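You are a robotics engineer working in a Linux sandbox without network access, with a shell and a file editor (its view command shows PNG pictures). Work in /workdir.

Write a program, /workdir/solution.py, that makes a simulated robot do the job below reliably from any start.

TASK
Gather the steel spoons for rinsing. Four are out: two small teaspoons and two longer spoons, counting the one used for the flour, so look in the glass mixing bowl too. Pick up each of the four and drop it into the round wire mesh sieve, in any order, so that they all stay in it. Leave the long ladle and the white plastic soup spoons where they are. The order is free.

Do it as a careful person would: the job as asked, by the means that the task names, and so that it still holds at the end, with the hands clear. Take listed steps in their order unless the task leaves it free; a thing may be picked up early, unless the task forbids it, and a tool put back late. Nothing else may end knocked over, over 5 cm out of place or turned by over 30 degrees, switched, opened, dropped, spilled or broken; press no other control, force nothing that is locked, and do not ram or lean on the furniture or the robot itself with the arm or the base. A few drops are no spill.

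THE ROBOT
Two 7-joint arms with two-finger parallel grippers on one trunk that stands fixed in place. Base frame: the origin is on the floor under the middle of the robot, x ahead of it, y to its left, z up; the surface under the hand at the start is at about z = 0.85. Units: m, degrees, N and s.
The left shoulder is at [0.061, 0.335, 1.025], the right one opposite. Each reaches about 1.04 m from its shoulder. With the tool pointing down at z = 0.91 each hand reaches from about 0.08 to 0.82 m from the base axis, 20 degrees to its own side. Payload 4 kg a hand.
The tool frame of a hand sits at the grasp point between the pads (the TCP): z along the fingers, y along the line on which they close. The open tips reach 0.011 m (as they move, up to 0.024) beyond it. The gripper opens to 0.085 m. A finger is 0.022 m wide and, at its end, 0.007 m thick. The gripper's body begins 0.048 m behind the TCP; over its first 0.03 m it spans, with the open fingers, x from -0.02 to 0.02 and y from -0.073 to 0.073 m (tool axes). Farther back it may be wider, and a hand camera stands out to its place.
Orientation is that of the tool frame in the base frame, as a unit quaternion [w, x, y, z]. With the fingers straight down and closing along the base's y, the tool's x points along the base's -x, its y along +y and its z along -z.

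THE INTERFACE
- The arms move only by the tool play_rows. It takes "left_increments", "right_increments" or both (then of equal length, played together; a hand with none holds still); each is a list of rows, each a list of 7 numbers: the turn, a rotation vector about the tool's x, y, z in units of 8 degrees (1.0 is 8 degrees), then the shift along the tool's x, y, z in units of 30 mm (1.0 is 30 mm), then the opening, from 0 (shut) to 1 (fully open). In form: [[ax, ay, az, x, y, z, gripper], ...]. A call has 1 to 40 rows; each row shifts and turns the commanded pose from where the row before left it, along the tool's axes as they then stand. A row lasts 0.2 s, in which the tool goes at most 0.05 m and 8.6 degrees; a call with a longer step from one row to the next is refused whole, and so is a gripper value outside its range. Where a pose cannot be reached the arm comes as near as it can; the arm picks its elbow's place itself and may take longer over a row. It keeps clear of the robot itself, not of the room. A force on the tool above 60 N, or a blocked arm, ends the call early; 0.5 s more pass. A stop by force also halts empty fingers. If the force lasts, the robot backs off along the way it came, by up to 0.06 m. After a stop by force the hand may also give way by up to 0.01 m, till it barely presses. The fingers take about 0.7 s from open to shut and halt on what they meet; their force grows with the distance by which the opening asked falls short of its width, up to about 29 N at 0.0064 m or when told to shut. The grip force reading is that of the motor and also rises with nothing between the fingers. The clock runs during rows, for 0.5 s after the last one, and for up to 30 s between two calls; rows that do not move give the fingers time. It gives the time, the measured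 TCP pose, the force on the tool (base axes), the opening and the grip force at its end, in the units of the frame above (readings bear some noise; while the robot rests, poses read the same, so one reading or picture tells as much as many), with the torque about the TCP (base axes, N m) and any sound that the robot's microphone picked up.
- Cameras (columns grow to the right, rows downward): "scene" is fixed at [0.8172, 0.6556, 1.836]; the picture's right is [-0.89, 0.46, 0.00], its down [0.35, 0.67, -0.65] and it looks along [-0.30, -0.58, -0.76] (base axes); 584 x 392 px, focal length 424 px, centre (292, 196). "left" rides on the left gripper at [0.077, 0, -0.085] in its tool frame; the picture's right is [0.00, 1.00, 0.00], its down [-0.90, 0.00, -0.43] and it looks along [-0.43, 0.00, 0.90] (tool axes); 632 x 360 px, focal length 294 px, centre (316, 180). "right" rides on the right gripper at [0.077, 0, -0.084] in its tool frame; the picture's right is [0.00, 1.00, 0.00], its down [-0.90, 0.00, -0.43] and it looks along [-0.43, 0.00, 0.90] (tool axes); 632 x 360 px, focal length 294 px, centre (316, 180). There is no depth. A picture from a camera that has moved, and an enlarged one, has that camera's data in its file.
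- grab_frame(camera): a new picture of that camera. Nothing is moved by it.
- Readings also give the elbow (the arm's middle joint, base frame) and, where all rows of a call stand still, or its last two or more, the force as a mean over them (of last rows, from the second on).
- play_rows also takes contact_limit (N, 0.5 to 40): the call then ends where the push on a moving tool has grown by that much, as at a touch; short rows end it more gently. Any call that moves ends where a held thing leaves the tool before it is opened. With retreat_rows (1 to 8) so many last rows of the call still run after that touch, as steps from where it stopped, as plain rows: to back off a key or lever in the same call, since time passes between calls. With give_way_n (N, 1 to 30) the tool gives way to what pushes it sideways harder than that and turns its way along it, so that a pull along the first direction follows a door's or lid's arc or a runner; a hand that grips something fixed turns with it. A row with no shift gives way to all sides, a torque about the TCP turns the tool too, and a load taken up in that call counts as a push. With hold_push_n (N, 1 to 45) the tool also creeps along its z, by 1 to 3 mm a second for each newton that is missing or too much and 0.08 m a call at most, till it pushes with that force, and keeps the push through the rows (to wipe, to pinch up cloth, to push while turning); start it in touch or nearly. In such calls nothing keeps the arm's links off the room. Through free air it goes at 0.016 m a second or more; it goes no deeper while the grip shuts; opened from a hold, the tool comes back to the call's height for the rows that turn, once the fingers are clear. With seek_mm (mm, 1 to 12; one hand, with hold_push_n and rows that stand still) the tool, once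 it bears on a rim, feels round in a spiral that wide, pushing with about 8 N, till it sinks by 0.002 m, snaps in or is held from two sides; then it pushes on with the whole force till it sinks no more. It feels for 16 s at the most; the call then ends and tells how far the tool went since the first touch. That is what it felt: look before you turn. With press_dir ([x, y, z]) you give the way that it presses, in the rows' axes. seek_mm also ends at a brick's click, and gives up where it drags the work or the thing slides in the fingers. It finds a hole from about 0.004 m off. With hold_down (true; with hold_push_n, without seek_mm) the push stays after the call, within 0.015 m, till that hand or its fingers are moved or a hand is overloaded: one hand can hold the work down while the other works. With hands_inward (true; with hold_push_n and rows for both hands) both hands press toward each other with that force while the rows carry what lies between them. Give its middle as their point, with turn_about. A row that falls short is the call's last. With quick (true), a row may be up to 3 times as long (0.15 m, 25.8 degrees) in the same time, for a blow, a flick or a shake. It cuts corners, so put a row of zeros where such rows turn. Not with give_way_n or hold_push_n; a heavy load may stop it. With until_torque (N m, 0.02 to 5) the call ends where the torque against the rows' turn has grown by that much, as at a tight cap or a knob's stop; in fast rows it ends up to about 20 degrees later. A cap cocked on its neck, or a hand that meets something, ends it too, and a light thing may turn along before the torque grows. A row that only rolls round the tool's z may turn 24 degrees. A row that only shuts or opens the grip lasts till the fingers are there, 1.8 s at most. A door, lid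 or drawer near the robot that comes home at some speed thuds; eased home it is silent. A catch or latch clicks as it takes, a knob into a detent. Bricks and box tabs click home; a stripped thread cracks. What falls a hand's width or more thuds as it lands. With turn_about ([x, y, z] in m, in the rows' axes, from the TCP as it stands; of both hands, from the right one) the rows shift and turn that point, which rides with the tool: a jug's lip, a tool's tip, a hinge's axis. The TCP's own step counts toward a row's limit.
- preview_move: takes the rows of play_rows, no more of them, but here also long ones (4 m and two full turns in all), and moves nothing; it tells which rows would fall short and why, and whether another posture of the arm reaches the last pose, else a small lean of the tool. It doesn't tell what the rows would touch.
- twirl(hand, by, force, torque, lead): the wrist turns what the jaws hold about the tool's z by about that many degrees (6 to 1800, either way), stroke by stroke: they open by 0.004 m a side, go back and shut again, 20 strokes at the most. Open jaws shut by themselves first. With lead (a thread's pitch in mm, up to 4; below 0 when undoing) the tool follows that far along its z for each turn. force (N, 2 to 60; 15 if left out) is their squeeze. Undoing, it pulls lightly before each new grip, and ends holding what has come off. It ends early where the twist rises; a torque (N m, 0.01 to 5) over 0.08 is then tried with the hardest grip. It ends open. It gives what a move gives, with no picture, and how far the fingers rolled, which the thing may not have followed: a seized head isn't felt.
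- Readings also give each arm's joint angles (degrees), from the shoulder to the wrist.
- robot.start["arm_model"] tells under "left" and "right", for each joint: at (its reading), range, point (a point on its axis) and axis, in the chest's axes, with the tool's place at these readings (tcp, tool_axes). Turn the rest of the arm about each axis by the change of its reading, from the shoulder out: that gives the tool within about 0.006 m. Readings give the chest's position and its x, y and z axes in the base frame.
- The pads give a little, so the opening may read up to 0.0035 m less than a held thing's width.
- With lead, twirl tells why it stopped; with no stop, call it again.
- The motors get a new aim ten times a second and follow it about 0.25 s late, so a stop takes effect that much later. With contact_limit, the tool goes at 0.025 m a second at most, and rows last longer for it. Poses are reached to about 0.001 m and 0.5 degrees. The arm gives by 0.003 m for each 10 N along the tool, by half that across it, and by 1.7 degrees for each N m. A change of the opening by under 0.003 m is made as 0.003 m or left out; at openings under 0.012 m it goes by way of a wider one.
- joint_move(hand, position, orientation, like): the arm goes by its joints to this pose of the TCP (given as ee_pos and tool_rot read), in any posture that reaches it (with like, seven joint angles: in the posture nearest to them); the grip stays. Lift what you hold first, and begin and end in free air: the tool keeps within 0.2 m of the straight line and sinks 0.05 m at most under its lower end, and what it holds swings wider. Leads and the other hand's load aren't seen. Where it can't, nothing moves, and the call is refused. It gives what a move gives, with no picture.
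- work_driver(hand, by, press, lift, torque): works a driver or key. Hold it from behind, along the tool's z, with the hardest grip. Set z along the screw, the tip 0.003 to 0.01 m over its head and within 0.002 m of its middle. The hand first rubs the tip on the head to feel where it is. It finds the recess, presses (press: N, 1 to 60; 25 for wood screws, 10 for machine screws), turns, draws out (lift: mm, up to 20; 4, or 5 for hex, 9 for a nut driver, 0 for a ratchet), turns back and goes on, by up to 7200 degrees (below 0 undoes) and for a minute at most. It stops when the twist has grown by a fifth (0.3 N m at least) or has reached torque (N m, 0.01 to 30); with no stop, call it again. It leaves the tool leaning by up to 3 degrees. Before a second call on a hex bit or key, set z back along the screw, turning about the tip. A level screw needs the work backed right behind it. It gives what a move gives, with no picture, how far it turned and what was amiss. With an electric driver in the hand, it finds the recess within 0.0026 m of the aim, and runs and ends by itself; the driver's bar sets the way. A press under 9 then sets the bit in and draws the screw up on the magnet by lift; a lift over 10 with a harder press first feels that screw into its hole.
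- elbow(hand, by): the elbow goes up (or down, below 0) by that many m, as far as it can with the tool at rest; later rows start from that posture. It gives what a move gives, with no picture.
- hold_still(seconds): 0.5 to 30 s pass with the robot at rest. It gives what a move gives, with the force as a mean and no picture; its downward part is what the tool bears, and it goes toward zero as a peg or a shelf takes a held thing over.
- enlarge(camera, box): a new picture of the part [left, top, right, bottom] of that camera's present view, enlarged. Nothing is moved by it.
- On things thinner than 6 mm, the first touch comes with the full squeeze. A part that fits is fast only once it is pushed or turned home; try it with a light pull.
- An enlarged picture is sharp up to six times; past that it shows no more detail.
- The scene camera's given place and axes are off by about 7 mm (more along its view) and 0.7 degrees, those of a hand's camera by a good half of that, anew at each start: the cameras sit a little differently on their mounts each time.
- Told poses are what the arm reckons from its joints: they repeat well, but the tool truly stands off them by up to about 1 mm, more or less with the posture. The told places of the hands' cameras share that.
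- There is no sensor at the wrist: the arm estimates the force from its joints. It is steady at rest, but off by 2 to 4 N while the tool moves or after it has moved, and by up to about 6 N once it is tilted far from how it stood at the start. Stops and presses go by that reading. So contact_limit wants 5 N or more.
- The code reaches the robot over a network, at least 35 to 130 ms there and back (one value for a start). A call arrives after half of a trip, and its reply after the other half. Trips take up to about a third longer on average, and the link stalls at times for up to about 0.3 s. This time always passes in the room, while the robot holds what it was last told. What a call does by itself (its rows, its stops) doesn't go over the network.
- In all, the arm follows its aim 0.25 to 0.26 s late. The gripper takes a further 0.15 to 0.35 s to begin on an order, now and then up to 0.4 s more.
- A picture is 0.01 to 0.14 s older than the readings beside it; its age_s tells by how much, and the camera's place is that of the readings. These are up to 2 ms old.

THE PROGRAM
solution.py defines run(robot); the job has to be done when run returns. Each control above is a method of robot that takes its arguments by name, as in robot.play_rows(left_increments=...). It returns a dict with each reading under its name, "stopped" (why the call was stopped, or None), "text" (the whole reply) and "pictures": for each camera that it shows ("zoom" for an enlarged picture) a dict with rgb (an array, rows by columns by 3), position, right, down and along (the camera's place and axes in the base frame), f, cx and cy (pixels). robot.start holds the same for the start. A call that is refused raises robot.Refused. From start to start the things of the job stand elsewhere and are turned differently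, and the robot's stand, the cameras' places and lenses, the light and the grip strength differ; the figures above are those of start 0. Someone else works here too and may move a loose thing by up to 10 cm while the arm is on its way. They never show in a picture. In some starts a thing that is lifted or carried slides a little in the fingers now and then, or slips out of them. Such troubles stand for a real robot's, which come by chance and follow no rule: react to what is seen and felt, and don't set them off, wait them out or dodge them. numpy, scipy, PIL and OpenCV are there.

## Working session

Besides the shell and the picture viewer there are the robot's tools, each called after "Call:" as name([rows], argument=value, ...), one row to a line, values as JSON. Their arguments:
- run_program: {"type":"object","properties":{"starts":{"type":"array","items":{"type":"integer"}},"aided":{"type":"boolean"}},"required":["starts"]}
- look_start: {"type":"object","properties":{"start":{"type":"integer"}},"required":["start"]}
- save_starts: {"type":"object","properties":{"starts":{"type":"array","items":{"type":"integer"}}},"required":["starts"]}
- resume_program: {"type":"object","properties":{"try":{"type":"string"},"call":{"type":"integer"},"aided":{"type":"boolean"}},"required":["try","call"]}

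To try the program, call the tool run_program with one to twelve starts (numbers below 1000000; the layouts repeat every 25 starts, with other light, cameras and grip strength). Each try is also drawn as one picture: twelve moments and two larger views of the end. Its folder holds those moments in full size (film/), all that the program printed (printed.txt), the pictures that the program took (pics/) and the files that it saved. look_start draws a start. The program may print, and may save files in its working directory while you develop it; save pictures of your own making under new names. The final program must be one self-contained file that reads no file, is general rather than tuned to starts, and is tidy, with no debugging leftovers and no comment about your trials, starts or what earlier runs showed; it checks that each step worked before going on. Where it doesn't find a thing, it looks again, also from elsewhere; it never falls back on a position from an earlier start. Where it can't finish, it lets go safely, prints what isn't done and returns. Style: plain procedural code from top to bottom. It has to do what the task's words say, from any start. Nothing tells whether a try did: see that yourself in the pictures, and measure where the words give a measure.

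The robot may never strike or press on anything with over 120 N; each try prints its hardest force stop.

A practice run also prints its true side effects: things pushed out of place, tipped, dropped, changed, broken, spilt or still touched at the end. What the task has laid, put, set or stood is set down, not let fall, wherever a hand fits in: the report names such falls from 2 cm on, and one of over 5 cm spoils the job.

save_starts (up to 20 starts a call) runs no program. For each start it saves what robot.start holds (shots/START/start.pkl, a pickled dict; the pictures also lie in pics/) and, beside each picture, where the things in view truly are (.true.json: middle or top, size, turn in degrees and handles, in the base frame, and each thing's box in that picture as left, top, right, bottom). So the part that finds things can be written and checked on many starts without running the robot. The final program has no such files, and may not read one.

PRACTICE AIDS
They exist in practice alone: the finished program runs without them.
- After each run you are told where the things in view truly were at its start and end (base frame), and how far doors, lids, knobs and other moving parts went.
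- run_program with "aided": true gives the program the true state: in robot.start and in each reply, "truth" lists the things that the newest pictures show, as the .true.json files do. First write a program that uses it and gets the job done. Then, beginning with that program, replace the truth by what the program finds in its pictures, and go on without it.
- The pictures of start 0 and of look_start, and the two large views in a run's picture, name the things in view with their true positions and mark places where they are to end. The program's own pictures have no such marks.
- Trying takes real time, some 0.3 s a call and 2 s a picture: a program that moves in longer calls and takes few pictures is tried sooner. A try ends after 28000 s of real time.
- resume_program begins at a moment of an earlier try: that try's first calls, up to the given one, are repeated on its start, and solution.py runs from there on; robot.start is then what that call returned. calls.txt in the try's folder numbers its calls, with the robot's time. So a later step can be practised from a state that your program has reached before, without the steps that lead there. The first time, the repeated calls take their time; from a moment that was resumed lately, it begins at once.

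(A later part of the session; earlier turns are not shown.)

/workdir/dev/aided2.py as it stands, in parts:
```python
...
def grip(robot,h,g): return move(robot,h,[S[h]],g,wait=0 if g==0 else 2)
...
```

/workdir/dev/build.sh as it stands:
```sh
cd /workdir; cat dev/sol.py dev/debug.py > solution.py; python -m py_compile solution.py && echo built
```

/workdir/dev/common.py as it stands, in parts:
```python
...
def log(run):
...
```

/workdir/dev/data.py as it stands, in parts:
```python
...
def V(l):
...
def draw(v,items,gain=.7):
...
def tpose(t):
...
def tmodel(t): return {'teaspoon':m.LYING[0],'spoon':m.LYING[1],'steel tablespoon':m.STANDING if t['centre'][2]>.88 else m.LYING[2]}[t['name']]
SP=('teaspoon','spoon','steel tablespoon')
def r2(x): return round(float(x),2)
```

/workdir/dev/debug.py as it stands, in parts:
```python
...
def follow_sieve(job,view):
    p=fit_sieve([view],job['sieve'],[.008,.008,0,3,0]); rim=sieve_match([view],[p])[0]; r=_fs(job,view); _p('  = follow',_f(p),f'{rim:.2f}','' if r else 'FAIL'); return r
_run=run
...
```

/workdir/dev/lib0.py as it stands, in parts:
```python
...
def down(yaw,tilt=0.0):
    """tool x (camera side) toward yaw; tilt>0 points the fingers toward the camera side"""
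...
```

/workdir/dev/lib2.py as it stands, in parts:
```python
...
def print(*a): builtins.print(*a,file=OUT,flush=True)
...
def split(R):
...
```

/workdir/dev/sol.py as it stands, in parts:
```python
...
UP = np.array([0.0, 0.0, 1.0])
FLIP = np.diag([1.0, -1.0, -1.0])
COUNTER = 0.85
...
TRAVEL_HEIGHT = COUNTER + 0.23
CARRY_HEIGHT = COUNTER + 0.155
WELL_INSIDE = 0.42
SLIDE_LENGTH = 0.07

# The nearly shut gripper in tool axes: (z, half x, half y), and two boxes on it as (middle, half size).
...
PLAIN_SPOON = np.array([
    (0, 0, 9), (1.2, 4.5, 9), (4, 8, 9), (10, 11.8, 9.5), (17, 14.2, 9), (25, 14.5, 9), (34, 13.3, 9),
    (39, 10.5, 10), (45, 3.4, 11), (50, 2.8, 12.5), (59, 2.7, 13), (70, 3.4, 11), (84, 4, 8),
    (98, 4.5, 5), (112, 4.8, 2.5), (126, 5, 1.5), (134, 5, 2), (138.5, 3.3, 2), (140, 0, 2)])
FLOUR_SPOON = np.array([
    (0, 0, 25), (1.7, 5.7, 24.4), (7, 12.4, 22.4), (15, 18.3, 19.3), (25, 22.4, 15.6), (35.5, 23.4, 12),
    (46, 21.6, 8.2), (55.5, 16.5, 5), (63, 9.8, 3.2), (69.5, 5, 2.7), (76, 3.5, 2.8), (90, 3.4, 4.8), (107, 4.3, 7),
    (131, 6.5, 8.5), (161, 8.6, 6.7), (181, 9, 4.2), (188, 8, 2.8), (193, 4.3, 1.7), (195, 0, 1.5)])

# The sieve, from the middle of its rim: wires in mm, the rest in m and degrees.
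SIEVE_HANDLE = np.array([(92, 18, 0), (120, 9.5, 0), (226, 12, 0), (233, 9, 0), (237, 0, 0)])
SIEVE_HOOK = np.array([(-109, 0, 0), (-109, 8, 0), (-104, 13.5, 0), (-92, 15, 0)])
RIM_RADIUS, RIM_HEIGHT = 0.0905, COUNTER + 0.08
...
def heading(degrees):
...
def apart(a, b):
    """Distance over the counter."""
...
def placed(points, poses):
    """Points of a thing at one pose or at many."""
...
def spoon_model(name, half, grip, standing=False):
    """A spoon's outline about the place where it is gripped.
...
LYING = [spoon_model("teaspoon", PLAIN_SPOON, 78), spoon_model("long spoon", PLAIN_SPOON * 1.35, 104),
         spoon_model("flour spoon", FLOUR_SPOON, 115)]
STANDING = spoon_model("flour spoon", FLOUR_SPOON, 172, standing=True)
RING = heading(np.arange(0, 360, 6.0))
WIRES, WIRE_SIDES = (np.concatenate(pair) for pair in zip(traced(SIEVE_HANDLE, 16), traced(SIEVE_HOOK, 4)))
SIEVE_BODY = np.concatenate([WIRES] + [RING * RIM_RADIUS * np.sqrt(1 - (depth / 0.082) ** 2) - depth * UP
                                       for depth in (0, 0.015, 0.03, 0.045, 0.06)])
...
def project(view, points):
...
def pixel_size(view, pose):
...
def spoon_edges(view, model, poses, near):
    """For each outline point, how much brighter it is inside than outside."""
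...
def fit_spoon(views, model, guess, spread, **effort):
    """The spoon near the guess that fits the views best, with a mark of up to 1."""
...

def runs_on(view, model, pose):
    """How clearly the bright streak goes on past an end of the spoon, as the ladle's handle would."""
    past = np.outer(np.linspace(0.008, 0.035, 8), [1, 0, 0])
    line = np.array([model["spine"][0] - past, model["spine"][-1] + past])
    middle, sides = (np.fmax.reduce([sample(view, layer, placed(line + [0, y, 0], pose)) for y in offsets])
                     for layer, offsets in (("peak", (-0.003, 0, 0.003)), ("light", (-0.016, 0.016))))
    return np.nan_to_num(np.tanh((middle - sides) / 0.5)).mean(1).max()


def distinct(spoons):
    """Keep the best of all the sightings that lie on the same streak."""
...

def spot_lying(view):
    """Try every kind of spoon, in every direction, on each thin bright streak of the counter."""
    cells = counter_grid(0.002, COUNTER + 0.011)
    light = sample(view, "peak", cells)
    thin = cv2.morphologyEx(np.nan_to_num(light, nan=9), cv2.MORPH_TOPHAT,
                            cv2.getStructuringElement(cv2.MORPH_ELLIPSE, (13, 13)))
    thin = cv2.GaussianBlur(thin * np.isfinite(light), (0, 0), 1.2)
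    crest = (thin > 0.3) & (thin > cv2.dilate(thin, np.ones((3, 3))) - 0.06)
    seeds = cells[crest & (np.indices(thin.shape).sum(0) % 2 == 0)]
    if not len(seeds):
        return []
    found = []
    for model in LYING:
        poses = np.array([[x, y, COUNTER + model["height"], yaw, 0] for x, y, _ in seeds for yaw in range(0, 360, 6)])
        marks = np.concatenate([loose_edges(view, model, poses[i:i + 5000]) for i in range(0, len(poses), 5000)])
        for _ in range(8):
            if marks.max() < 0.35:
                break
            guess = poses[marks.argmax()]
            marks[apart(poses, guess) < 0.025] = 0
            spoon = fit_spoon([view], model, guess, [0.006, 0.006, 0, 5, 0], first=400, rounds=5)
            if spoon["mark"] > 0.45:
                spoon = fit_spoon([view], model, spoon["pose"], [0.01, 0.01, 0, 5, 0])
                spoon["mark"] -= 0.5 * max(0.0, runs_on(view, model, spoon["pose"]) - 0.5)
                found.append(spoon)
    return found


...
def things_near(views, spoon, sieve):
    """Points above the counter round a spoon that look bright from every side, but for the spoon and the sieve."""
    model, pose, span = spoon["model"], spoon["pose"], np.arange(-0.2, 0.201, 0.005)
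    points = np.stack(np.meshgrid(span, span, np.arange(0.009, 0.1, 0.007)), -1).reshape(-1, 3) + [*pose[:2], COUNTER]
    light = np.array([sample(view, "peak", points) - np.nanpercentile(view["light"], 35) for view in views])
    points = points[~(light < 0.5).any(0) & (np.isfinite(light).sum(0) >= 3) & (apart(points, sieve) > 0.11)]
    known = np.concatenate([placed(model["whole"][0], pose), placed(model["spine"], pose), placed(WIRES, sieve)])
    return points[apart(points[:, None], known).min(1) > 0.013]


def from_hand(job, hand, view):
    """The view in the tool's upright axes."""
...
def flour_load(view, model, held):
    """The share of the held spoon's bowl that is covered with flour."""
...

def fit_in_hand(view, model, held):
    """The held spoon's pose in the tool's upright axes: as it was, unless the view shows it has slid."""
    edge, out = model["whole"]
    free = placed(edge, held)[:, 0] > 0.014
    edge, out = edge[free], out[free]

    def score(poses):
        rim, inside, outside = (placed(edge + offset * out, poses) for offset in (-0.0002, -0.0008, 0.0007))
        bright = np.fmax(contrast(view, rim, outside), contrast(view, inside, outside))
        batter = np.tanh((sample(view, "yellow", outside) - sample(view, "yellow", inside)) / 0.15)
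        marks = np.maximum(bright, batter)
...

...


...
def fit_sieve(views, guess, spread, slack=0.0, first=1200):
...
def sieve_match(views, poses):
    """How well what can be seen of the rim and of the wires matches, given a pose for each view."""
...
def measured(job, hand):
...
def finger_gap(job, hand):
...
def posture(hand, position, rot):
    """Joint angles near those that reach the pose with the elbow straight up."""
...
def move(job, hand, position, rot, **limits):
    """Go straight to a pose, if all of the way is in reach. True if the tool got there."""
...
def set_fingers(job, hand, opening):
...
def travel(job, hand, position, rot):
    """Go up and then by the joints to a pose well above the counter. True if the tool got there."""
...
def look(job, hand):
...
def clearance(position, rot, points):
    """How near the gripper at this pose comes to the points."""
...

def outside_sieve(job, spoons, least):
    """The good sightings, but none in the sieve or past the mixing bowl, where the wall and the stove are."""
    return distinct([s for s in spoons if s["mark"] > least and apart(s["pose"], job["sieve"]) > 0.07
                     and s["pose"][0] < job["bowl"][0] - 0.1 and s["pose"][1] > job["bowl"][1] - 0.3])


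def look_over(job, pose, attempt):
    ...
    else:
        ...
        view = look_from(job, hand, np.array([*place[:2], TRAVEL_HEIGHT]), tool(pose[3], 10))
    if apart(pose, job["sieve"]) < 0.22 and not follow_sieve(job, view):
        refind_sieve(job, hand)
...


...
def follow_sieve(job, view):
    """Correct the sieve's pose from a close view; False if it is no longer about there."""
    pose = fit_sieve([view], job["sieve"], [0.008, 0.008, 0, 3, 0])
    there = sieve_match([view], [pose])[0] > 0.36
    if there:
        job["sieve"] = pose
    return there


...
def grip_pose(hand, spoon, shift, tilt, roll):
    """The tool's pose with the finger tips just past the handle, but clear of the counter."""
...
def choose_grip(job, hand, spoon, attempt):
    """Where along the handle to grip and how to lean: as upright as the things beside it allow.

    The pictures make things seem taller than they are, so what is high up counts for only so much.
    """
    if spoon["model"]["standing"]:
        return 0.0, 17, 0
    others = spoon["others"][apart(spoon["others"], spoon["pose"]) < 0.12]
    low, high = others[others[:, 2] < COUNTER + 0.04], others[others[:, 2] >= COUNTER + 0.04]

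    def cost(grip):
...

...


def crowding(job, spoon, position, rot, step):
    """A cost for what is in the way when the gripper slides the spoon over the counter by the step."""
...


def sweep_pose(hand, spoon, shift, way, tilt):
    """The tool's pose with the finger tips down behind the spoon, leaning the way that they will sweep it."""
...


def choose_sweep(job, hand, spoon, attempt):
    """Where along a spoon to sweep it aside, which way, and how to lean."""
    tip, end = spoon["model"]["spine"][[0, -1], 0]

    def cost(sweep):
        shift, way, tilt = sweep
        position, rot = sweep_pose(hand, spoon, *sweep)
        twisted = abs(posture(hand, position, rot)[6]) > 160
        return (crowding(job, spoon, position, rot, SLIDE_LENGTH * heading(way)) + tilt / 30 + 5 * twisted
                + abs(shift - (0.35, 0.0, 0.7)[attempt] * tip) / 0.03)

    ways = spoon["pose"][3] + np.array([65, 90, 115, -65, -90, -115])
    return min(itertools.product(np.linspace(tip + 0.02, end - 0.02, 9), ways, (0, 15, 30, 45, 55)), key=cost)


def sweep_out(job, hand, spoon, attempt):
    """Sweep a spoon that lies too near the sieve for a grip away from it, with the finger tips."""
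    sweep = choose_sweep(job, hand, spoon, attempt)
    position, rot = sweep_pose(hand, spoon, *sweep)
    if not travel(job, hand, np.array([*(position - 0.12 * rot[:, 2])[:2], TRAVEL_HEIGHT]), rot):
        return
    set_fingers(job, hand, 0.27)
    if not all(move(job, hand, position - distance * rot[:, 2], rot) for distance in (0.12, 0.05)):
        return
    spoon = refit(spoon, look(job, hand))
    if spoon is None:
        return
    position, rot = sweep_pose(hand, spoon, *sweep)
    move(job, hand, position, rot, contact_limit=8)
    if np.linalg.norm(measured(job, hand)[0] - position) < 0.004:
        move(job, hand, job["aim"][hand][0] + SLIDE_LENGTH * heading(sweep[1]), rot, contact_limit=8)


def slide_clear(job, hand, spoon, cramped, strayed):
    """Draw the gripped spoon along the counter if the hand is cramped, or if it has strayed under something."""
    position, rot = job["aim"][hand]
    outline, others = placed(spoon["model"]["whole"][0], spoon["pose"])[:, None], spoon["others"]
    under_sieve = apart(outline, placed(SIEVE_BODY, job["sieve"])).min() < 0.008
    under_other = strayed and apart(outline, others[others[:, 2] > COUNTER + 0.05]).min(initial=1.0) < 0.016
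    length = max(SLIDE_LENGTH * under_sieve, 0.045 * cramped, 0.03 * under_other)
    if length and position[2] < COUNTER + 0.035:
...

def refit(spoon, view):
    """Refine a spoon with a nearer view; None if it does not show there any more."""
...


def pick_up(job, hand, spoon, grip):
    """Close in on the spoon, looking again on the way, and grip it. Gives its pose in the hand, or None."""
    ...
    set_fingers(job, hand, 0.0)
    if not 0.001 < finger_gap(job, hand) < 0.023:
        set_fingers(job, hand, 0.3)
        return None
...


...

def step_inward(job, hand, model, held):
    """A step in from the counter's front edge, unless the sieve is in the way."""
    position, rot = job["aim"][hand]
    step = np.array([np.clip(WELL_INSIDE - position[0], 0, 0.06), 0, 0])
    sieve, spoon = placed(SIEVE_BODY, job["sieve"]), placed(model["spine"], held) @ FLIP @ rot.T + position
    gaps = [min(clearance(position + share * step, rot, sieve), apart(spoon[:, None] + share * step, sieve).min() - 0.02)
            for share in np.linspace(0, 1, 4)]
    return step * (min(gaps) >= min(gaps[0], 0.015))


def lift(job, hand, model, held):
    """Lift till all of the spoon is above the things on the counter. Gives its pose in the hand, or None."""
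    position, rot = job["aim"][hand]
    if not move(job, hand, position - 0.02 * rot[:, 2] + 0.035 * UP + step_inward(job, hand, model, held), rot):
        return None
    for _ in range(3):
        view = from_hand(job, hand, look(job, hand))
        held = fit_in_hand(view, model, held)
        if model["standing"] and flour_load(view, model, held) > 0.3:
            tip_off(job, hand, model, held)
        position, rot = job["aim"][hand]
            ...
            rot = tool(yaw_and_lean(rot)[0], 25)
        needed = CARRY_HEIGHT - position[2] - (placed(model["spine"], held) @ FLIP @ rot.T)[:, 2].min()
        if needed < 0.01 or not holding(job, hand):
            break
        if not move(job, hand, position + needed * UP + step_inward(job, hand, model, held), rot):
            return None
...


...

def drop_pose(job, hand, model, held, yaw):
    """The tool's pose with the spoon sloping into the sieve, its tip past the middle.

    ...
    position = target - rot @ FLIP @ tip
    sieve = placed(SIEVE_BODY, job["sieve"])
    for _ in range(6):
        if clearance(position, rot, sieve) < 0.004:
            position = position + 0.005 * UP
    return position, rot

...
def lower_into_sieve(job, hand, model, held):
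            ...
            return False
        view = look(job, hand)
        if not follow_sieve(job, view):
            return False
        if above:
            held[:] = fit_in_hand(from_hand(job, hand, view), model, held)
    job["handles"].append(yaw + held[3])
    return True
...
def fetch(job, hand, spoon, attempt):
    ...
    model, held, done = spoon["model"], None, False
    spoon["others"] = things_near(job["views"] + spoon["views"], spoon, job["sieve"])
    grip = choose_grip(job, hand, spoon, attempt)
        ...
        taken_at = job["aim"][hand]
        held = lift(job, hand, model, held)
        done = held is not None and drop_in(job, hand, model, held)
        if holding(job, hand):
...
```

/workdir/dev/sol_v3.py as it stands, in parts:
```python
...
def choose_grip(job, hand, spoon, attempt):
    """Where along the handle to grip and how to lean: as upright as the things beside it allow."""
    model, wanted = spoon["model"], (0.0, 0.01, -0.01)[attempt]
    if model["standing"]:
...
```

```bash
cd /workdir; cp dev/sol.py dev/sol_v5.py; python3 - <<'E'
s=open('dev/sol.py').read()
def rep(a,b):
    global s
    assert s.count(a)==1,(s.count(a),a)
    s=s.replace(a,b)
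rep('SLIDE_LENGTH = 0.07\n','SLIDE_LENGTHS = (0.03, 0.05, 0.07)\n')
rep('''    (131, 6.5, 8.5), (161, 8.6, 6.7), (181, 9, 4.2), (188, 8, 2.8), (193, 4.3, 1.7), (195, 0, 1.5)])
''','''    (131, 6.5, 8.5), (161, 8.6, 6.7), (181, 9, 4.2), (188, 8, 2.8), (193, 4.3, 1.7), (195, 0, 1.5)])
# The same when they lie upside down.
PLAIN_OVER = np.c_[PLAIN_SPOON[:, :2], (2, 2, 2, 2, 3, 4, 4, 3, 3, 2, 2, 4, 8, 12, 15, 17, 17, 17, 17)]
FLOUR_OVER = np.c_[FLOUR_SPOON[:, :2], (2, 2, 3, 6, 8, 11, 13, 15, 16, 16, 15, 11, 7, 3, 2, 2, 2, 3, 3)]
''')
rep('''         spoon_model("flour spoon", FLOUR_SPOON, 115)]
''','''         spoon_model("flour spoon", FLOUR_SPOON, 115)]
OVERTURNED = [spoon_model("teaspoon", PLAIN_OVER, 88), spoon_model("long spoon", PLAIN_OVER * 1.35, 115),
              spoon_model("flour spoon", FLOUR_OVER, 98)]
''')
rep('''    for model in LYING:
        poses''','''    for model, overturned in zip(LYING, OVERTURNED):
        poses''')
rep('''                spoon = fit_spoon([view], model, spoon["pose"], [0.01, 0.01, 0, 5, 0])
                spoon["mark"] -= 0.5 * max(0.0, runs_on(view, model, spoon["pose"]) - 0.5)
                found.append(spoon)
''','''                spoon = either_way_up(view, spoon, overturned)
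                spoon["mark"] -= 0.5 * max(0.0, runs_on(view, spoon["model"], spoon["pose"]) - 0.5)
                found.append(spoon)
''')
rep('''def spot_lying(view):
''','''def either_way_up(view, spoon, overturned):
    """Refine a sighting. It is taken to lie upside down only if that fits clearly better."""
    model, pose, spread = spoon["model"], spoon["pose"], [0.01, 0.01, 0, 5, 0]
    origin = pose[:3] + (model["spine"][0, 0] - overturned["spine"][0, 0]) * heading(pose[3])
    upright = fit_spoon([view], model, pose, spread)
    over = fit_spoon([view], overturned, [*origin[:2], COUNTER + overturned["height"], pose[3], 0], spread)
    return over if over["mark"] > upright["mark"] + 0.04 else upright


def spot_lying(view):
''')
# in-hand
rep('''def fit_in_hand(view, model, held):
    """The held spoon's pose in the tool's upright axes: as it was, unless the view shows it has slid."""
    edge, out = model["whole"]
''','''def fit_in_hand(view, model, held, gap):
    """The held spoon's pose in the tool's upright axes: as it was, unless the view shows it has slid.

    A narrow gap between the fingers means that it has rolled onto its side, where it hardly shows.
    """
    if gap < 0.0045:
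        return held
    edge, out = model["whole"]
''')
rep('''            held[:] = fit_in_hand(from_hand(job, hand, view), model, held)
''','''            held[:] = fit_in_hand(from_hand(job, hand, view), model, held, finger_gap(job, hand))
''')
rep('''def step_inward(job, hand, model, held):
    """A step in from the counter's front edge, unless the sieve is in the way."""
    position, rot = job["aim"][hand]
    step = np.array([np.clip(WELL_INSIDE - position[0], 0, 0.06), 0, 0])
    sieve, spoon = placed(SIEVE_BODY, job["sieve"]), placed(model["spine"], held) @ FLIP @ rot.T + position
    gaps = [min(clearance(position + share * step, rot, sieve), apart(spoon[:, None] + share * step, sieve).min() - 0.02)
            for share in np.linspace(0, 1, 4)]
    return step * (min(gaps) >= min(gaps[0], 0.015))


def lift(job, hand, model, held):
    """Lift till all of the spoon is above the things on the counter. Gives its pose in the hand, or None."""
    position, rot = job["aim"][hand]
    if not move(job, hand, position - 0.02 * rot[:, 2] + 0.035 * UP + step_inward(job, hand, model, held), rot):
        return None
    for _ in range(3):
        view = from_hand(job, hand, look(job, hand))
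        held = fit_in_hand(view, model, held)
        if model["standing"] and flour_load(view, model, held) > 0.3:
''','''def held_spine(model, held, position, rot):
    return placed(model["spine"], held) @ FLIP @ rot.T + position


def step_inward(job, hand, spoon, held):
    """A step in from the counter's front edge, unless something is in the way."""
    position, rot = job["aim"][hand]
    step = np.array([np.clip(WELL_INSIDE - position[0], 0, 0.06), 0, 0])
    sieve, spine = placed(SIEVE_BODY, job["sieve"]), held_spine(spoon["model"], held, position, rot)[:, None]
    low = spoon["low"][spoon["low"][:, 2] > spine[..., 2].min() - 0.03]
    gaps = np.array([[clearance(position + share * step, rot, sieve), apart(spine + share * step, sieve).min() - 0.02,
                      apart(spine + share * step, low).min(initial=1.0)] for share in np.linspace(0, 1, 4)])
    return step * (gaps.min(0) >= np.minimum(gaps[0], 0.015)).all()


def lift(job, hand, spoon, held):
    """Lift till all of the spoon is above the things on the counter. Gives its pose in the hand, or None."""
    model, (position, rot) = spoon["model"], job["aim"][hand]
    if not move(job, hand, position - 0.02 * rot[:, 2] + 0.035 * UP + step_inward(job, hand, spoon, held), rot):
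        return None
    for stage in range(3):
        view = from_hand(job, hand, look(job, hand))
        held = fit_in_hand(view, model, held, finger_gap(job, hand))
        if model["standing"] and stage == 0 and flour_load(view, model, held) > 0.3:
''')
rep('''        needed = CARRY_HEIGHT - position[2] - (placed(model["spine"], held) @ FLIP @ rot.T)[:, 2].min()
''','''        needed = CARRY_HEIGHT - held_spine(model, held, position, rot)[:, 2].min()
''')
rep('''position + needed * UP + step_inward(job, hand, model, held), rot)''','''position + needed * UP + step_inward(job, hand, spoon, held), rot)''')
rep('''        held = lift(job, hand, model, held)
''','''        held = lift(job, hand, spoon, held)
''')
# low and high
rep('''    """Points above the counter round a spoon that look bright from every side, but for the spoon and the sieve."""
''','''    """Points above the counter round a spoon that look bright from every side, but for the spoon and the sieve.

    Gives the low ones and the high ones, which are less sure: flat things, too, seem tall this way.
    """
''')
rep('''    return points[apart(points[:, None], known).min(1) > 0.013]
''','''    points = points[apart(points[:, None], known).min(1) > 0.013]
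    return points[points[:, 2] < COUNTER + 0.04], points[points[:, 2] >= COUNTER + 0.04]
''')
rep('''    spoon["others"] = things_near(''','''    spoon["low"], spoon["high"] = things_near(''')
rep('''    """Where along the handle to grip and how to lean: as upright as the things beside it allow.

    The pictures make things seem taller than they are, so what is high up counts for only so much.
    """
''','''    """Where along the handle to grip and how to lean: as upright as the things beside it allow."""
''')
rep('''    others = spoon["others"][apart(spoon["others"], spoon["pose"]) < 0.12]
    low, high = others[others[:, 2] < COUNTER + 0.04], others[others[:, 2] >= COUNTER + 0.04]
''','''    low, high = (points[apart(points, spoon["pose"]) < 0.12] for points in (spoon["low"], spoon["high"]))
''')
a=s.index('def crowding('); b=s.index('def sweep_pose(')
s=s[:a]+'''def hand_crowding(job, spoon, position, rot, step):
    """A cost for what is in the gripper's way when it goes from the pose by the step."""
    sieve, low, high = (max(0.0, 0.008 - min(clearance(position + share * step, rot, points) for share in (0, 0.5, 1)))
                        for points in (placed(SIEVE_BODY, job["sieve"]), spoon["low"], spoon["high"]))
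    return 1000 * sieve + 700 * low + min(400 * high, 6)


def spoon_crowding(job, spoon, step):
    """A cost for what the spoon would brush if it slid by the step, and for how cramped it would then lie."""
    outline = placed(spoon["model"]["whole"][0][::3], spoon["pose"])[:, None]
    passing = min(apart(outline + share * step, spoon["low"]).min(initial=1.0) for share in (0.25, 0.5, 0.75, 1))
    away = apart(outline + step, placed(SIEVE_BODY, job["sieve"])).min()
    lacking = [0.014 - passing, 0.015 - away, 0.06 - away, 0.1 - away,
               0.02 - apart(outline + step, spoon["high"]).min(initial=1.0),
               min(0.0, WELL_INSIDE - 0.07 - outline[..., 0].min()) - step[0]]
    return np.clip(lacking, 0, None) @ [1000, 300, 40, 30, 100, 300] + 15 * np.linalg.norm(step)


'''+s[b:]
a=s.index('def choose_sweep('); b=s.index('def refit(')
s=s[:a]+'''def choose_sweep(job, hand, spoon, attempt):
    """Where along a spoon to sweep it aside, which way, how to lean and how far to go."""
    tip, end = spoon["model"]["spine"][[0, -1], 0]
    ways = spoon["pose"][3] + np.array([65, 90, 115, -65, -90, -115])
    paths = {(way, length): spoon_crowding(job, spoon, length * heading(way))
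             for way in ways for length in SLIDE_LENGTHS}

    def cost(sweep):
        shift, way, tilt, length = sweep
        position, rot = sweep_pose(hand, spoon, shift, way, tilt)
        twisted = abs(posture(hand, position, rot)[6]) > 160
        return (paths[way, length] + hand_crowding(job, spoon, position, rot, length * heading(way)) + tilt / 30
                + 5 * twisted + abs(shift - (0.35, 0.0, 0.7)[attempt] * tip) / 0.03)

    shifts = np.linspace(tip + 0.02, end - 0.02, 9)
    return min(itertools.product(shifts, ways, (0, 15, 30, 45, 55), SLIDE_LENGTHS), key=cost)


def sweep_out(job, hand, spoon, attempt):
    """Sweep a spoon that lies too near the sieve for a grip away from it, with the finger tips."""
    shift, way, tilt, length = choose_sweep(job, hand, spoon, attempt)
    position, rot = sweep_pose(hand, spoon, shift, way, tilt)
    if not travel(job, hand, np.array([*(position - 0.12 * rot[:, 2])[:2], TRAVEL_HEIGHT]), rot):
        return
    set_fingers(job, hand, 0.27)
    if not all(move(job, hand, position - distance * rot[:, 2], rot) for distance in (0.12, 0.05)):
        return
    spoon = refit(spoon, look(job, hand))
    if spoon is None:
        return
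    position, rot = sweep_pose(hand, spoon, shift, way, tilt)
    move(job, hand, position, rot, contact_limit=8)
    if np.linalg.norm(measured(job, hand)[0] - position) < 0.004:
        move(job, hand, job["aim"][hand][0] + length * heading(way), rot, contact_limit=8)


def slide_clear(job, hand, spoon, cramped, strayed):
    """Draw the gripped spoon along the counter if the hand is cramped, or if it has strayed under something."""
    position, rot = job["aim"][hand]
    outline = placed(spoon["model"]["whole"][0], spoon["pose"])[:, None]
    under_sieve = apart(outline, placed(SIEVE_BODY, job["sieve"])).min() < 0.008
    under_other = strayed and apart(outline, spoon["high"]).min(initial=1.0) < 0.016
    if (cramped or under_sieve or under_other) and position[2] < COUNTER + 0.035:
        steps = [length * heading(way) for length in SLIDE_LENGTHS for way in range(0, 360, 15)]
        costs = [spoon_crowding(job, spoon, step) + hand_crowding(job, spoon, position, rot, step) for step in steps]
        move(job, hand, position + steps[np.argmin(costs)] + 0.003 * UP, rot, contact_limit=8)


'''+s[b:]
# drop
rep('''    sieve = placed(SIEVE_BODY, job["sieve"])
    for _ in range(6):
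        if clearance(position, rot, sieve) < 0.004:
            position = position + 0.005 * UP
''','''    sieve = placed(SIEVE_BODY, job["sieve"])
    for _ in range(8):
        if clearance(position, rot, sieve) < 0.004 or over_rim(job, held_spine(model, held, position, rot)) < 0.012:
            position = position + 0.005 * UP
''')
rep('''def drop_pose(job,''','''def over_rim(job, points):
    """How high above the rim those of the points lie that are not well inside it."""
    centre = job["sieve"][:3]
    local = (points - centre) @ (placed(np.eye(3), job["sieve"]) - centre).T
    return local[apart(local, [0, 0]) > RIM_RADIUS - 0.012, 2].min(initial=1.0)


def drop_pose(job,''')
rep('''    """Correct the sieve's pose from a close view; False if it is no longer about there."""
    pose = fit_sieve([view], job["sieve"], [0.008, 0.008, 0, 3, 0])
    there = sieve_match([view], [pose])[0] > 0.36
    if there:
        job["sieve"] = pose
    return there
''','''    """Correct the sieve's pose from a close view. Gives how well the rim matches there."""
    pose = fit_sieve([view], job["sieve"], [0.008, 0.008, 0, 3, 0])
    mark = sieve_match([view], [pose])[0]
    if mark > 0.36:
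        job["sieve"] = pose
    return mark
''')
rep('''< 0.22 and not follow_sieve(job, view):''','''< 0.22 and follow_sieve(job, view) <= 0.36:''')
rep('''        if not follow_sieve(job, view):
            return False''','''        if follow_sieve(job, view) < 0.25:
            return False''')
open('dev/sol.py','w').write(s)
d=open('dev/debug.py').read()
d=d.replace("'' if r else 'FAIL')","'' if r>.36 else 'FAIL')")
open('dev/debug.py','w').write(d)
E
cat > dev/t57.py <<'E'
# marks of true and false sightings, and wrong way up
from data import *
from sol import *
import sys
from multiprocessing import Pool
def one(d):
    L=log(os.path.basename(d)); out=[]; S=None; bowl=None
    for i,l in enumerate(L):
        for t in l['truth']:
            if t['name']=='sieve': S=tpose(t)
            if t['name']=='glass mixing bowl': bowl=np.array(t['centre'])
        if l['tag'] not in('look_over','survey') or S is None or bowl is None: continue
        if l['tag']=='survey' and i%3: continue
        T=[t for t in l['truth'] if t['name'] in SP]
        for s in outside_sieve(dict(sieve=S,bowl=bowl),spot_lying(V(l)),.55):
            t=min(T,key=lambda t:apart(t['centre'],s['pose']),default=None)
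            ok=t is not None and apart(t['centre'],s['pose'])<.035 and t['centre'][2]<.875
            over=any(s['model'] is o for o in OVERTURNED)
            out.append((d[-12:],i,l['tag'],ok,over,ok and t['tilt']>140,r2(s['mark']),s['model']['name'],np.round(s['pose'][:2],2).tolist()))
    return out
if __name__=='__main__':
    D=[d for r in sys.argv[1:] for d in sorted(glob.glob(f'/workdir/runs/{r}*'))]
    R=sum(Pool(2).map(one,D),[]); import pickle; pickle.dump(R,open('/workdir/out/t57.pkl','wb'))
    for tag in('look_over','survey'):
        Q=[r for r in R if r[2]==tag]
        print(tag,'true upright',sum(r[3] and not r[5] for r in Q),'taken as over:',[(r[0][-3:],r[1],r[6],r[7][0]) for r in Q if r[3] and r[4] and not r[5]][:25])
        print(' true over',[(r[0][-3:],r[1],r[6],r[4]) for r in Q if r[5]][:25])
        print(' false',[(r[0][-3:],r[1],r[6],r[4],r[8]) for r in sorted(Q,key=lambda r:-r[6]) if not r[3]][:10])
E
cd dev; OMP_NUM_THREADS=1 timeout 570 python3 t57.py 025 013_start78 024_start134
```

```text
look_over true upright 50 taken as over: []
 true over [('158', 31, 0.88, True), ('158', 60, 0.8, True), ('158', 60, 0.79, True), ('158', 64, 0.71, True), ('158', 65, 0.62, True), ('158', 77, 0.67, True), ('158', 80, 0.81, True), ('158', 123, 0.75, True), ('158', 137, 0.57, False), ('158', 138, 0.66, True), ('158', 151, 0.84, True), ('t78', 11, 0.92, True), ('t78', 70, 0.63, False), ('t78', 75, 0.76, True)]
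 false [('t78', 62, 0.77, True, [0.55, -0.09]), ('158', 64, 0.69, False, [0.34, -0.17]), ('104', 21, 0.68, False, [0.17, 0.35]), ('158', 65, 0.66, False, [0.52, -0.07]), ('158', 60, 0.65, False, [0.34, -0.16]), ('104', 18, 0.62, False, [0.17, 0.33]), ('158', 64, 0.59, False, [0.36, 0.24]), ('158', 31, 0.58, False, [0.18, 0.36]), ('158', 100, 0.57, True, [0.5, -0.22]), ('158', 137, 0.57, False, [0.34, -0.18])]
survey true upright 34 taken as over: []
 true over [('158', 51, 0.71, True), ('158', 51, 0.63, False), ('158', 54, 0.58, False), ('158', 57, 0.83, True), ('158', 57, 0.74, True), ('158', 90, 0.68, True), ('158', 114, 0.58, False), ('158', 150, 0.57, False), ('t78', 57, 0.64, True)]
 false [('t78', 90, 0.72, True, [0.55, -0.1]), ('158', 129, 0.69, False, [0.51, -0.07]), ('134', 72, 0.66, True, [0.5, -0.15]), ('139', 9, 0.57, True, [0.54, -0.27]), ('158', 54, 0.56, False, [0.51, -0.18]), ('106', 45, 0.55, False, [0.37, -0.15])]
```

```bash
cd /workdir/dev; cat > t58.py <<'E'
from data import *
from sol import *
import sys
ims=[]
for a in sys.argv[1:]:
    run,i,x,y=a.split(':'); l=log(run)[int(i)]; v=V(l)
    f=[s for s in distinct(spot_lying(v)) if apart(s['pose'],[float(x),float(y)])<.03]
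    if not f: print(a,'none'); continue
    s=f[0]; print(a,s['model']['name'],np.round(s['pose'],3),r2(s['mark']),'runs_on',r2(runs_on(v,s['model'],s['pose'])),[r2(spoon_edges(v,s['model'],s['pose'],s['pose'])[p].mean()) for p in s['model']['parts']])
    im=draw(v,[(placed(s['model']['whole'][0][::2],s['pose']),(255,0,0),f"{s['mark']:.2f}")])['rgb']
    u,w=project(v,s['pose'][:3]); u=int(np.clip(u-160,0,312)); w=int(np.clip(w-120,0,120)); ims.append(cv2.resize(im[w:w+240,u:u+320],None,fx=1.33,fy=1.33))
while len(ims)%3: ims.append(0*ims[0])
cv2.imwrite('/workdir/out/a.png',np.concatenate([np.concatenate(ims[k:k+3],1) for k in range(0,len(ims),3)])[:,:,::-1])
E
python3 t58.py 013_start78:62:.55:-.09 013_start78:90:.55:-.1 025_start158:65:.52:-.07 025_start158:129:.51:-.07 024_start134:72:.5:-.15 025_start158:64:.34:-.17
```

```text
013_start78:62:.55:-.09 teaspoon [ 5.49000e-01 -9.20000e-02  8.59000e-01  2.63177e+02  0.00000e+00] 0.77 runs_on 0.37 [0.82, 0.86, 0.5]
013_start78:90:.55:-.1 teaspoon [ 5.4900e-01 -9.8000e-02  8.5900e-01  2.7321e+02  0.0000e+00] 0.72 runs_on 0.12 [0.73, 0.73, 0.73]
025_start158:65:.52:-.07 teaspoon [ 5.15000e-01 -7.20000e-02  8.59000e-01  2.74764e+02  0.00000e+00] 0.66 runs_on 0.0 [0.58, 0.95, 0.45]
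025_start158:129:.51:-.07 teaspoon [ 5.13000e-01 -7.20000e-02  8.59000e-01  2.68986e+02  0.00000e+00] 0.69 runs_on 0.0 [0.67, 0.83, 0.54]
024_start134:72:.5:-.15 teaspoon [ 4.98000e-01 -1.46000e-01  8.59000e-01  2.69599e+02  0.00000e+00] 0.66 runs_on 0.62 [0.61, 0.84, 0.92]
025_start158:64:.34:-.17 teaspoon [  0.342  -0.165   0.859 131.045   0.   ] 0.69 runs_on 0.28 [0.76, 0.66, 0.86]
```

View /workdir/out/a.png

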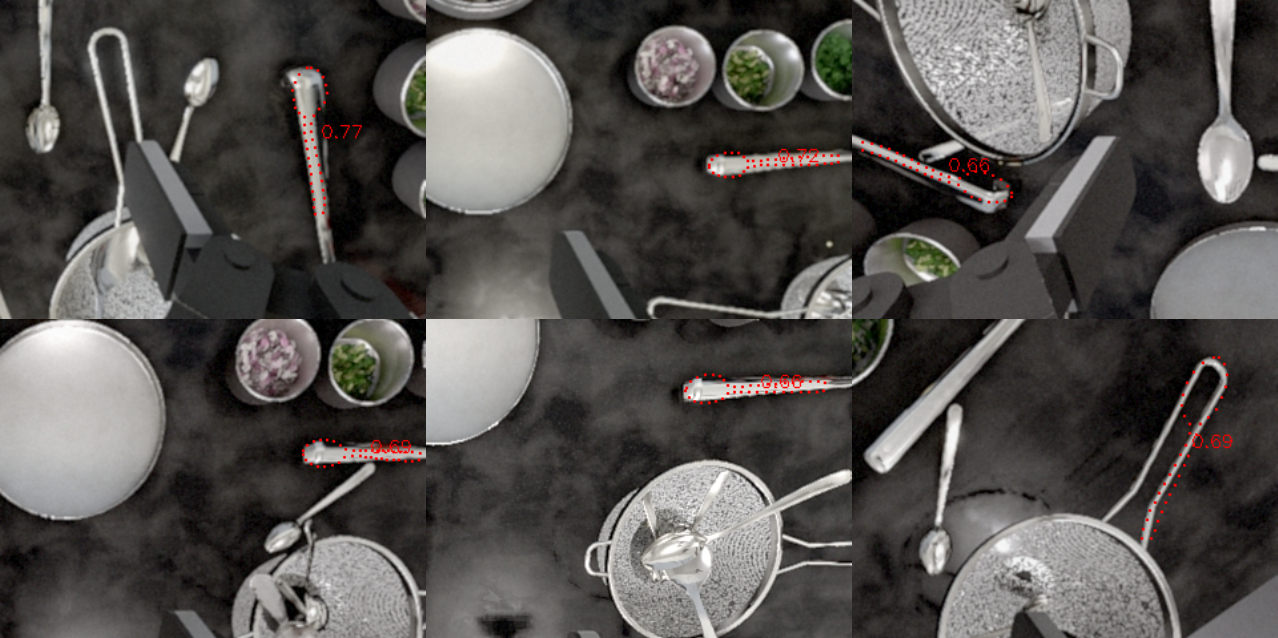

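```bash
cd /workdir; python3 - <<'E'
s=open('dev/sol.py').read()
def rep(a,b):
    global s
    assert s.count(a)==1,(s.count(a),a)
    s=s.replace(a,b)
rep('''    """How clearly the bright streak goes on past an end of the spoon, as the ladle's handle would."""
''','''    """How clearly the bright streak goes on past an end of the spoon, as the ladle's handle would.

    Where the stretch past the handle is out of sight, it may well do so.
    """
''')
rep('''    return np.nan_to_num(np.tanh((middle - sides) / 0.5)).mean(1).max()
''','''    marks = np.tanh((middle - sides) / 0.5)
    return np.where(np.isnan(marks), [[0.0], [0.85]], marks).mean(1).max()
''')
rep('''def outside_sieve(job, spoons, least):
    """The good sightings, but none in the sieve or past the mixing bowl, where the wall and the stove are."""
    return distinct([s for s in spoons if s["mark"] > least and apart(s["pose"], job["sieve"]) > 0.07
''','''def part_of_sieve(job, spoon):
    """Whether a sighting is in the sieve, or is only its wire handle."""
    view, pose = spoon["views"][0], spoon["pose"]
    outline, wires = project(view, placed(spoon["model"]["edge"], pose)), project(view, placed(WIRES, job["sieve"]))
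    on_wires = apart(outline[:, None], wires).min(1) * pixel_size(view, pose) < 0.009
    return apart(pose, job["sieve"]) < 0.07 or on_wires.mean() > 0.7


def outside_sieve(job, spoons, least):
    """The good sightings, but none on the sieve or past the mixing bowl, where the wall and the stove are."""
    return distinct([s for s in spoons if s["mark"] > least and not part_of_sieve(job, s)
''')
rep('''        spoon = refit(spoon, look(job, hand))
        if spoon is None:
            return None
        position, rot = grip_pose(hand, spoon, *grip)
''','''        view = look(job, hand)
        spoon = refit(spoon, view)
        if spoon is None or (distance > 0.05 and ladle_like(view, spoon)):
            return None
        position, rot = grip_pose(hand, spoon, *grip)
''')
rep('''    if not 0.001 < finger_gap(job, hand) < 0.023:
''','''    edge = spoon["model"]["whole"][0]
    if not 0.001 < finger_gap(job, hand) < np.ptp(edge[abs(edge[:, 0] - grip[0]) < 0.01, 1]) + 0.0045:
''')
rep('''def pick_up(job,''','''def ladle_like(view, spoon):
    """Whether a poorly matching spoon seems to be only a piece of some longer handle."""
    return not spoon["model"]["standing"] and spoon["mark"] < min(0.85, runs_on(view, spoon["model"], spoon["pose"]))


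def pick_up(job,''')
open('dev/sol.py','w').write(s)
E
cd dev; OMP_NUM_THREADS=1 timeout 570 python3 t57.py 025 013_start78 024_start134; cat > t59.py <<'E'
# the refit at 0.1 m: mark against runs_on, and the gap against the limit
import re,glob
from data import *
from sol import *
R=[]
for d in sorted(glob.glob('/workdir/runs/02[345]*')+glob.glob('/workdir/runs/013*')):
    L=log(os.path.basename(d))
    for i,l in enumerate(L):
        if l['tag']=='pick_up' and L[i-1]['tag']=='look_over':
            T=[t for t in l['truth'] if t['name'] in SP and t['centre'][2]<.875]
            t=min(T,key=lambda t:apart(t['centre'],l['pose'][0]),default=None)
            if t is None: continue
            v=V(l); s=fit_spoon([v],tmodel(t),tpose(t),[.01,.01,0,4,0],first=600)
            R.append((r2(s['mark']-runs_on(v,s['model'],s['pose'])),r2(s['mark']),d[-3:],i,t['tilt']))
print(len(R),sorted(R)[:8])
E
python3 t59.py
```

```text
look_over true upright 48 taken as over: []
 true over [('158', 31, 0.88, True), ('158', 60, 0.8, True), ('158', 60, 0.79, True), ('158', 64, 0.71, True), ('158', 65, 0.62, True), ('158', 77, 0.67, True), ('158', 80, 0.81, True), ('158', 123, 0.75, True), ('158', 137, 0.57, False), ('158', 138, 0.66, True), ('158', 151, 0.84, True), ('t78', 11, 0.82, True), ('t78', 70, 0.63, False), ('t78', 75, 0.76, True)]
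 false [('158', 64, 0.69, False, [0.34, -0.17]), ('104', 21, 0.68, False, [0.17, 0.35]), ('158', 60, 0.65, False, [0.34, -0.16]), ('104', 18, 0.62, False, [0.17, 0.33]), ('158', 31, 0.58, False, [0.18, 0.36]), ('158', 100, 0.57, True, [0.5, -0.22]), ('t78', 62, 0.57, True, [0.55, -0.09])]
survey true upright 32 taken as over: []
 true over [('158', 51, 0.71, True), ('158', 51, 0.63, False), ('158', 57, 0.83, True), ('158', 57, 0.74, True), ('158', 90, 0.68, True), ('158', 114, 0.58, False), ('158', 150, 0.57, False), ('t78', 57, 0.64, True)]
 false [('139', 9, 0.57, True, [0.54, -0.27]), ('106', 45, 0.55, False, [0.37, -0.15])]
110 [(-0.33, 0.52, 't76', 33, 14), (-0.25, 0.6, '158', 81, 177), (-0.24, 0.61, 't75', 55, 22), (-0.23, 0.62, '158', 104, 22), (-0.21, 0.64, '133', 33, 14), (-0.19, 0.63, '158', 152, 176), (-0.16, 0.62, 't75', 82, 22), (-0.08, 0.85, 't75', 47, 6)]
```

```bash
cd /workdir; python3 - <<'E'
s=open('dev/sol.py').read()
def rep(a,b):
    global s
    assert s.count(a)==1,(s.count(a),a)
    s=s.replace(a,b)
rep('''def runs_on(view, model, pose):
    """How clearly the bright streak goes on past an end of the spoon, as the ladle's handle would.

    Where the stretch past the handle is out of sight, it may well do so.
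    """
''','''def runs_on(view, spoon, unseen=0.0):
    """How clearly the bright streak goes on past an end of the spoon, as the ladle's handle would.

    Where the stretch past the handle is out of sight, the value of unseen counts.
    """
    model, pose = spoon["model"], spoon["pose"]
''')
rep('[[0.0], [0.85]]','[[0.0], [unseen]]')
rep('''runs_on(view, spoon["model"], spoon["pose"]) - 0.5)''','''runs_on(view, spoon, unseen=0.85) - 0.5)''')
rep('''min(0.85, runs_on(view, spoon["model"], spoon["pose"]))''','''min(0.85, runs_on(view, spoon))''')
open('dev/sol.py','w').write(s)
E
cd dev; sed -i "s/runs_on(v,s\['model'\],s\['pose'\])/runs_on(v,s)/" t58.py t59.py; python3 t59.py; cat resume.py; cd ..; python3 - <<'E'
import re
L=open('/workdir/runs/025_start158/calls.txt').read().split('\n')
for l in L:
    m=re.match(r'(\d+) ([\d.]+) s',l)
    if m and (108<float(m[2])<116 or 345<float(m[2])<350): print(l)
E
cat dev/sol.py dev/debug.py > solution.py; python3 -m py_compile solution.py
```

```text
110 [(-0.08, 0.85, 't75', 47, 6), (0.11, 0.83, 't83', 51, 5), (0.12, 0.84, 't83', 45, 5), (0.17, 0.86, 't83', 48, 5), (0.21, 0.8, 't83', 75, 3), (0.21, 0.85, 't83', 95, 3), (0.24, 0.63, '158', 152, 176), (0.25, 0.52, 't76', 33, 14)]

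# ======== practice harness: begin from a resumed moment
_begin=begin
def begin(robot):
    class R:
        pass
    job=dict(robot=robot,reading=robot.start,aim={},opening={h:0.3 for h in SIDE})
    for h in SIDE:
        job['aim'][h]=measured(job,h); rise(job,h); set_fingers(job,h,1.0)
    st=dict(job['reading']); st['pictures']={h:robot.grab_frame(camera=h)['pictures'][h] for h in SIDE}
    r=R(); r.start=st; j=_begin(r); j['robot']=robot; j['dropped']=3
    return j
44 111.2 s play_rows
45 111.3 s preview_move
46 112.1 s play_rows
239 347.6 s joint_move
240 347.7 s grab_frame
```

```bash
cd /workdir; cat dev/sol.py dev/debug.py dev/resume.py | sed "s/j\['dropped'\]=3/j['dropped']=0/" > solution.py; python3 -m py_compile solution.py && echo ok
```

```text
ok
```

Call:
resume_program(try="025_start158", call=46, aided=true)

```text
start 158: the program ran to its end; ended at 779 s after 368 calls; force stops 0; side effects: none; picture: runs/026_start158/film.png
truly, at the start (base frame, m): teaspoon middle [0.34, 0.17, 0.857], turned 0.0 degrees; sieve middle [0.33, -0.05, 0.896], turned -90.0 degrees; teaspoon middle [0.53, 0.11, 0.857], turned 0.0 degrees; spoon middle [0.224, 0.394, 0.859], turned 62.0 degrees; steel tablespoon middle [0.768, -0.217, 0.905], turned -152.0 degrees; ladle middle [0.5, -0.15, 0.894], turned -86.0 degrees; chopped green chilli bowl middle [0.595, -0.045, 0.868], turned -90.0 degrees; chopped coriander bowl middle [0.605, -0.14, 0.868], turned -90.0 degrees; spice box lid middle [0.545, 0.26, 0.857], turned -90.0 degrees; chopped onion bowl middle [0.6, 0.05, 0.868], turned -90.0 degrees
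truly, at the end (base frame, m): teaspoon middle [0.363, -0.022, 0.898], turned 176.0 degrees; sieve middle [0.33, -0.052, 0.896], turned -90.0 degrees; teaspoon middle [0.309, 0.012, 0.891], turned -22.0 degrees; spoon middle [0.353, 0.029, 0.911], turned -131.0 degrees; steel tablespoon middle [0.288, -0.017, 0.922], turned -172.0 degrees; measuring jug middle [0.615, -0.365, 0.922], turned -125.0 degrees; glass mixing bowl middle [0.802, -0.181, 0.89], turned -90.0 degrees; ladle middle [0.503, -0.15, 0.894], turned -88.0 degrees; chopped coriander bowl middle [0.605, -0.14, 0.868], turned -90.0 degrees; skimmer middle [0.831, -0.57, 1.237], turned -175.0 degrees; chopped green chilli bowl middle [0.595, -0.045, 0.868], turned -90.0 degrees; used soup spoon middle [0.829, -0.017, 0.869], turned 24.0 degrees; steel kadai pan middle [0.645, -0.69, 1.036], turned -65.0 degrees; turner middle [0.83, -0.67, 1.246], turned 180.0 degrees; small steel plate middle [0.802, 0.024, 0.86], turned -90.0 degrees; chopped onion bowl middle [0.6, 0.05, 0.868], turned -90.0 degrees
truly, parts that move: big burner knob turns from 0 (shut) to 170 (open) degrees: 0 at the start, 0 to 0 on the way, 0 at the end; small burner knob turns from 0 (shut) to 170 (open) degrees: 0 at the start, 0 to 0 on the way, 0 at the end; kitchen scale tare button slides from 0 (shut) to 2 (open) mm: -0 at the start, -0 to -0 on the way, -0 at the end
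Perhaps not done: 3 of the 4 spoons were put in, and no other was found.
```

```bash
cd /workdir; sh dev/sum.sh 026 | cut -c1-900; cat > dev/moved.py <<'E'
import sys; sys.path.insert(0,'/workdir/dev')
from common import *
for run in sys.argv[1:]:
  for d in sorted(glob.glob(f'/workdir/runs/{run}*')):
    L=log(os.path.basename(d)); last={}; out=[]
    for i,l in enumerate(L):
        for t in l['truth']:
            if t['name'] in('teaspoon','spoon','steel tablespoon') or 'soup' in t['name'] or 'tilt' not in t: continue
            k=np.r_[t['centre'],t['yaw']/500,t['tilt']/500]; n=t['name']
            if n in last and abs(k-last[n]).max()>(.0055 if n=='sieve' else .0015): out.append(f"{i} {l['tag'][:6]} {n} d{1e3*np.linalg.norm(k[:3]-last[n][:3]):.0f} yaw{t['yaw']:.0f} tilt{t['tilt']}"); last[n]=k
            last.setdefault(n,k)
    print(d[-3:],'; '.join(out[:14]))
E
python3 dev/moved.py 026 025_start1[034]; grep -E "choose_sweep" runs/026*/trace.txt; cd dev; python3 t55.py 026
```

```text
== 026_start158
| survey refind tea(0.000,0,0) d8 ok; refind tea(0.020,-25,-20) SWEEP no; refind tea(-0.020,25,-20) SWEEP no; refind tea(0.000,20,0) d0 SLIDE SLIP no; lon(0.000,-5,0) d8 ok; flo(0.000,17,0) d10 SLIP no; flo(0.000,17,0) d10 SLIP no; flo(0.000,17,0) d10 SLIP no; | survey flo(0.000,17,0) d10 ok; | survey | survey | survey 
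158 28 look_o ladle d3 yaw-88 tilt0; 74 lower_ sieve d13 yaw-90 tilt1
103 21 look_o sieve d2 yaw89 tilt3; 29 look_o sieve d2 yaw89 tilt0
104 3 survey steel tumbler d96 yaw-50 tilt0; 4 survey steel tumbler d96 yaw-10 tilt0; 4 survey steel tumbler d96 yaw-50 tilt0; 49 survey steel tumbler d96 yaw-10 tilt0; 49 survey steel tumbler d96 yaw-50 tilt0; 50 survey steel tumbler d96 yaw-10 tilt0; 50 survey steel tumbler d96 yaw-50 tilt0
106 42 lower_ sieve d7 yaw-81 tilt6; 43 survey sieve d8 yaw-81 tilt3
139 4 survey steel tumbler d96 yaw-50 tilt0; 4 survey steel tumbler d96 yaw-90 tilt0; 46 survey steel tumbler d190 yaw-10 tilt0; 46 survey steel tumbler d96 yaw-50 tilt0; 46 survey steel tumbler d96 yaw-90 tilt0; 47 survey steel tumbler d190 yaw-10 tilt0; 47 survey steel tumbler d96 yaw-50 tilt0
146 26 look_o sieve d2 yaw-96 tilt3
  = choose_sweep (-0.068, 375.962, 45, 0.030)
  = choose_sweep (-0.068, 350.808, 15, 0.030)
158 release r41 dz21 az-53 tilt13 | end r50 dz-5 az-57 tilt7 | long r30 dz-21 az130 tilt34
```

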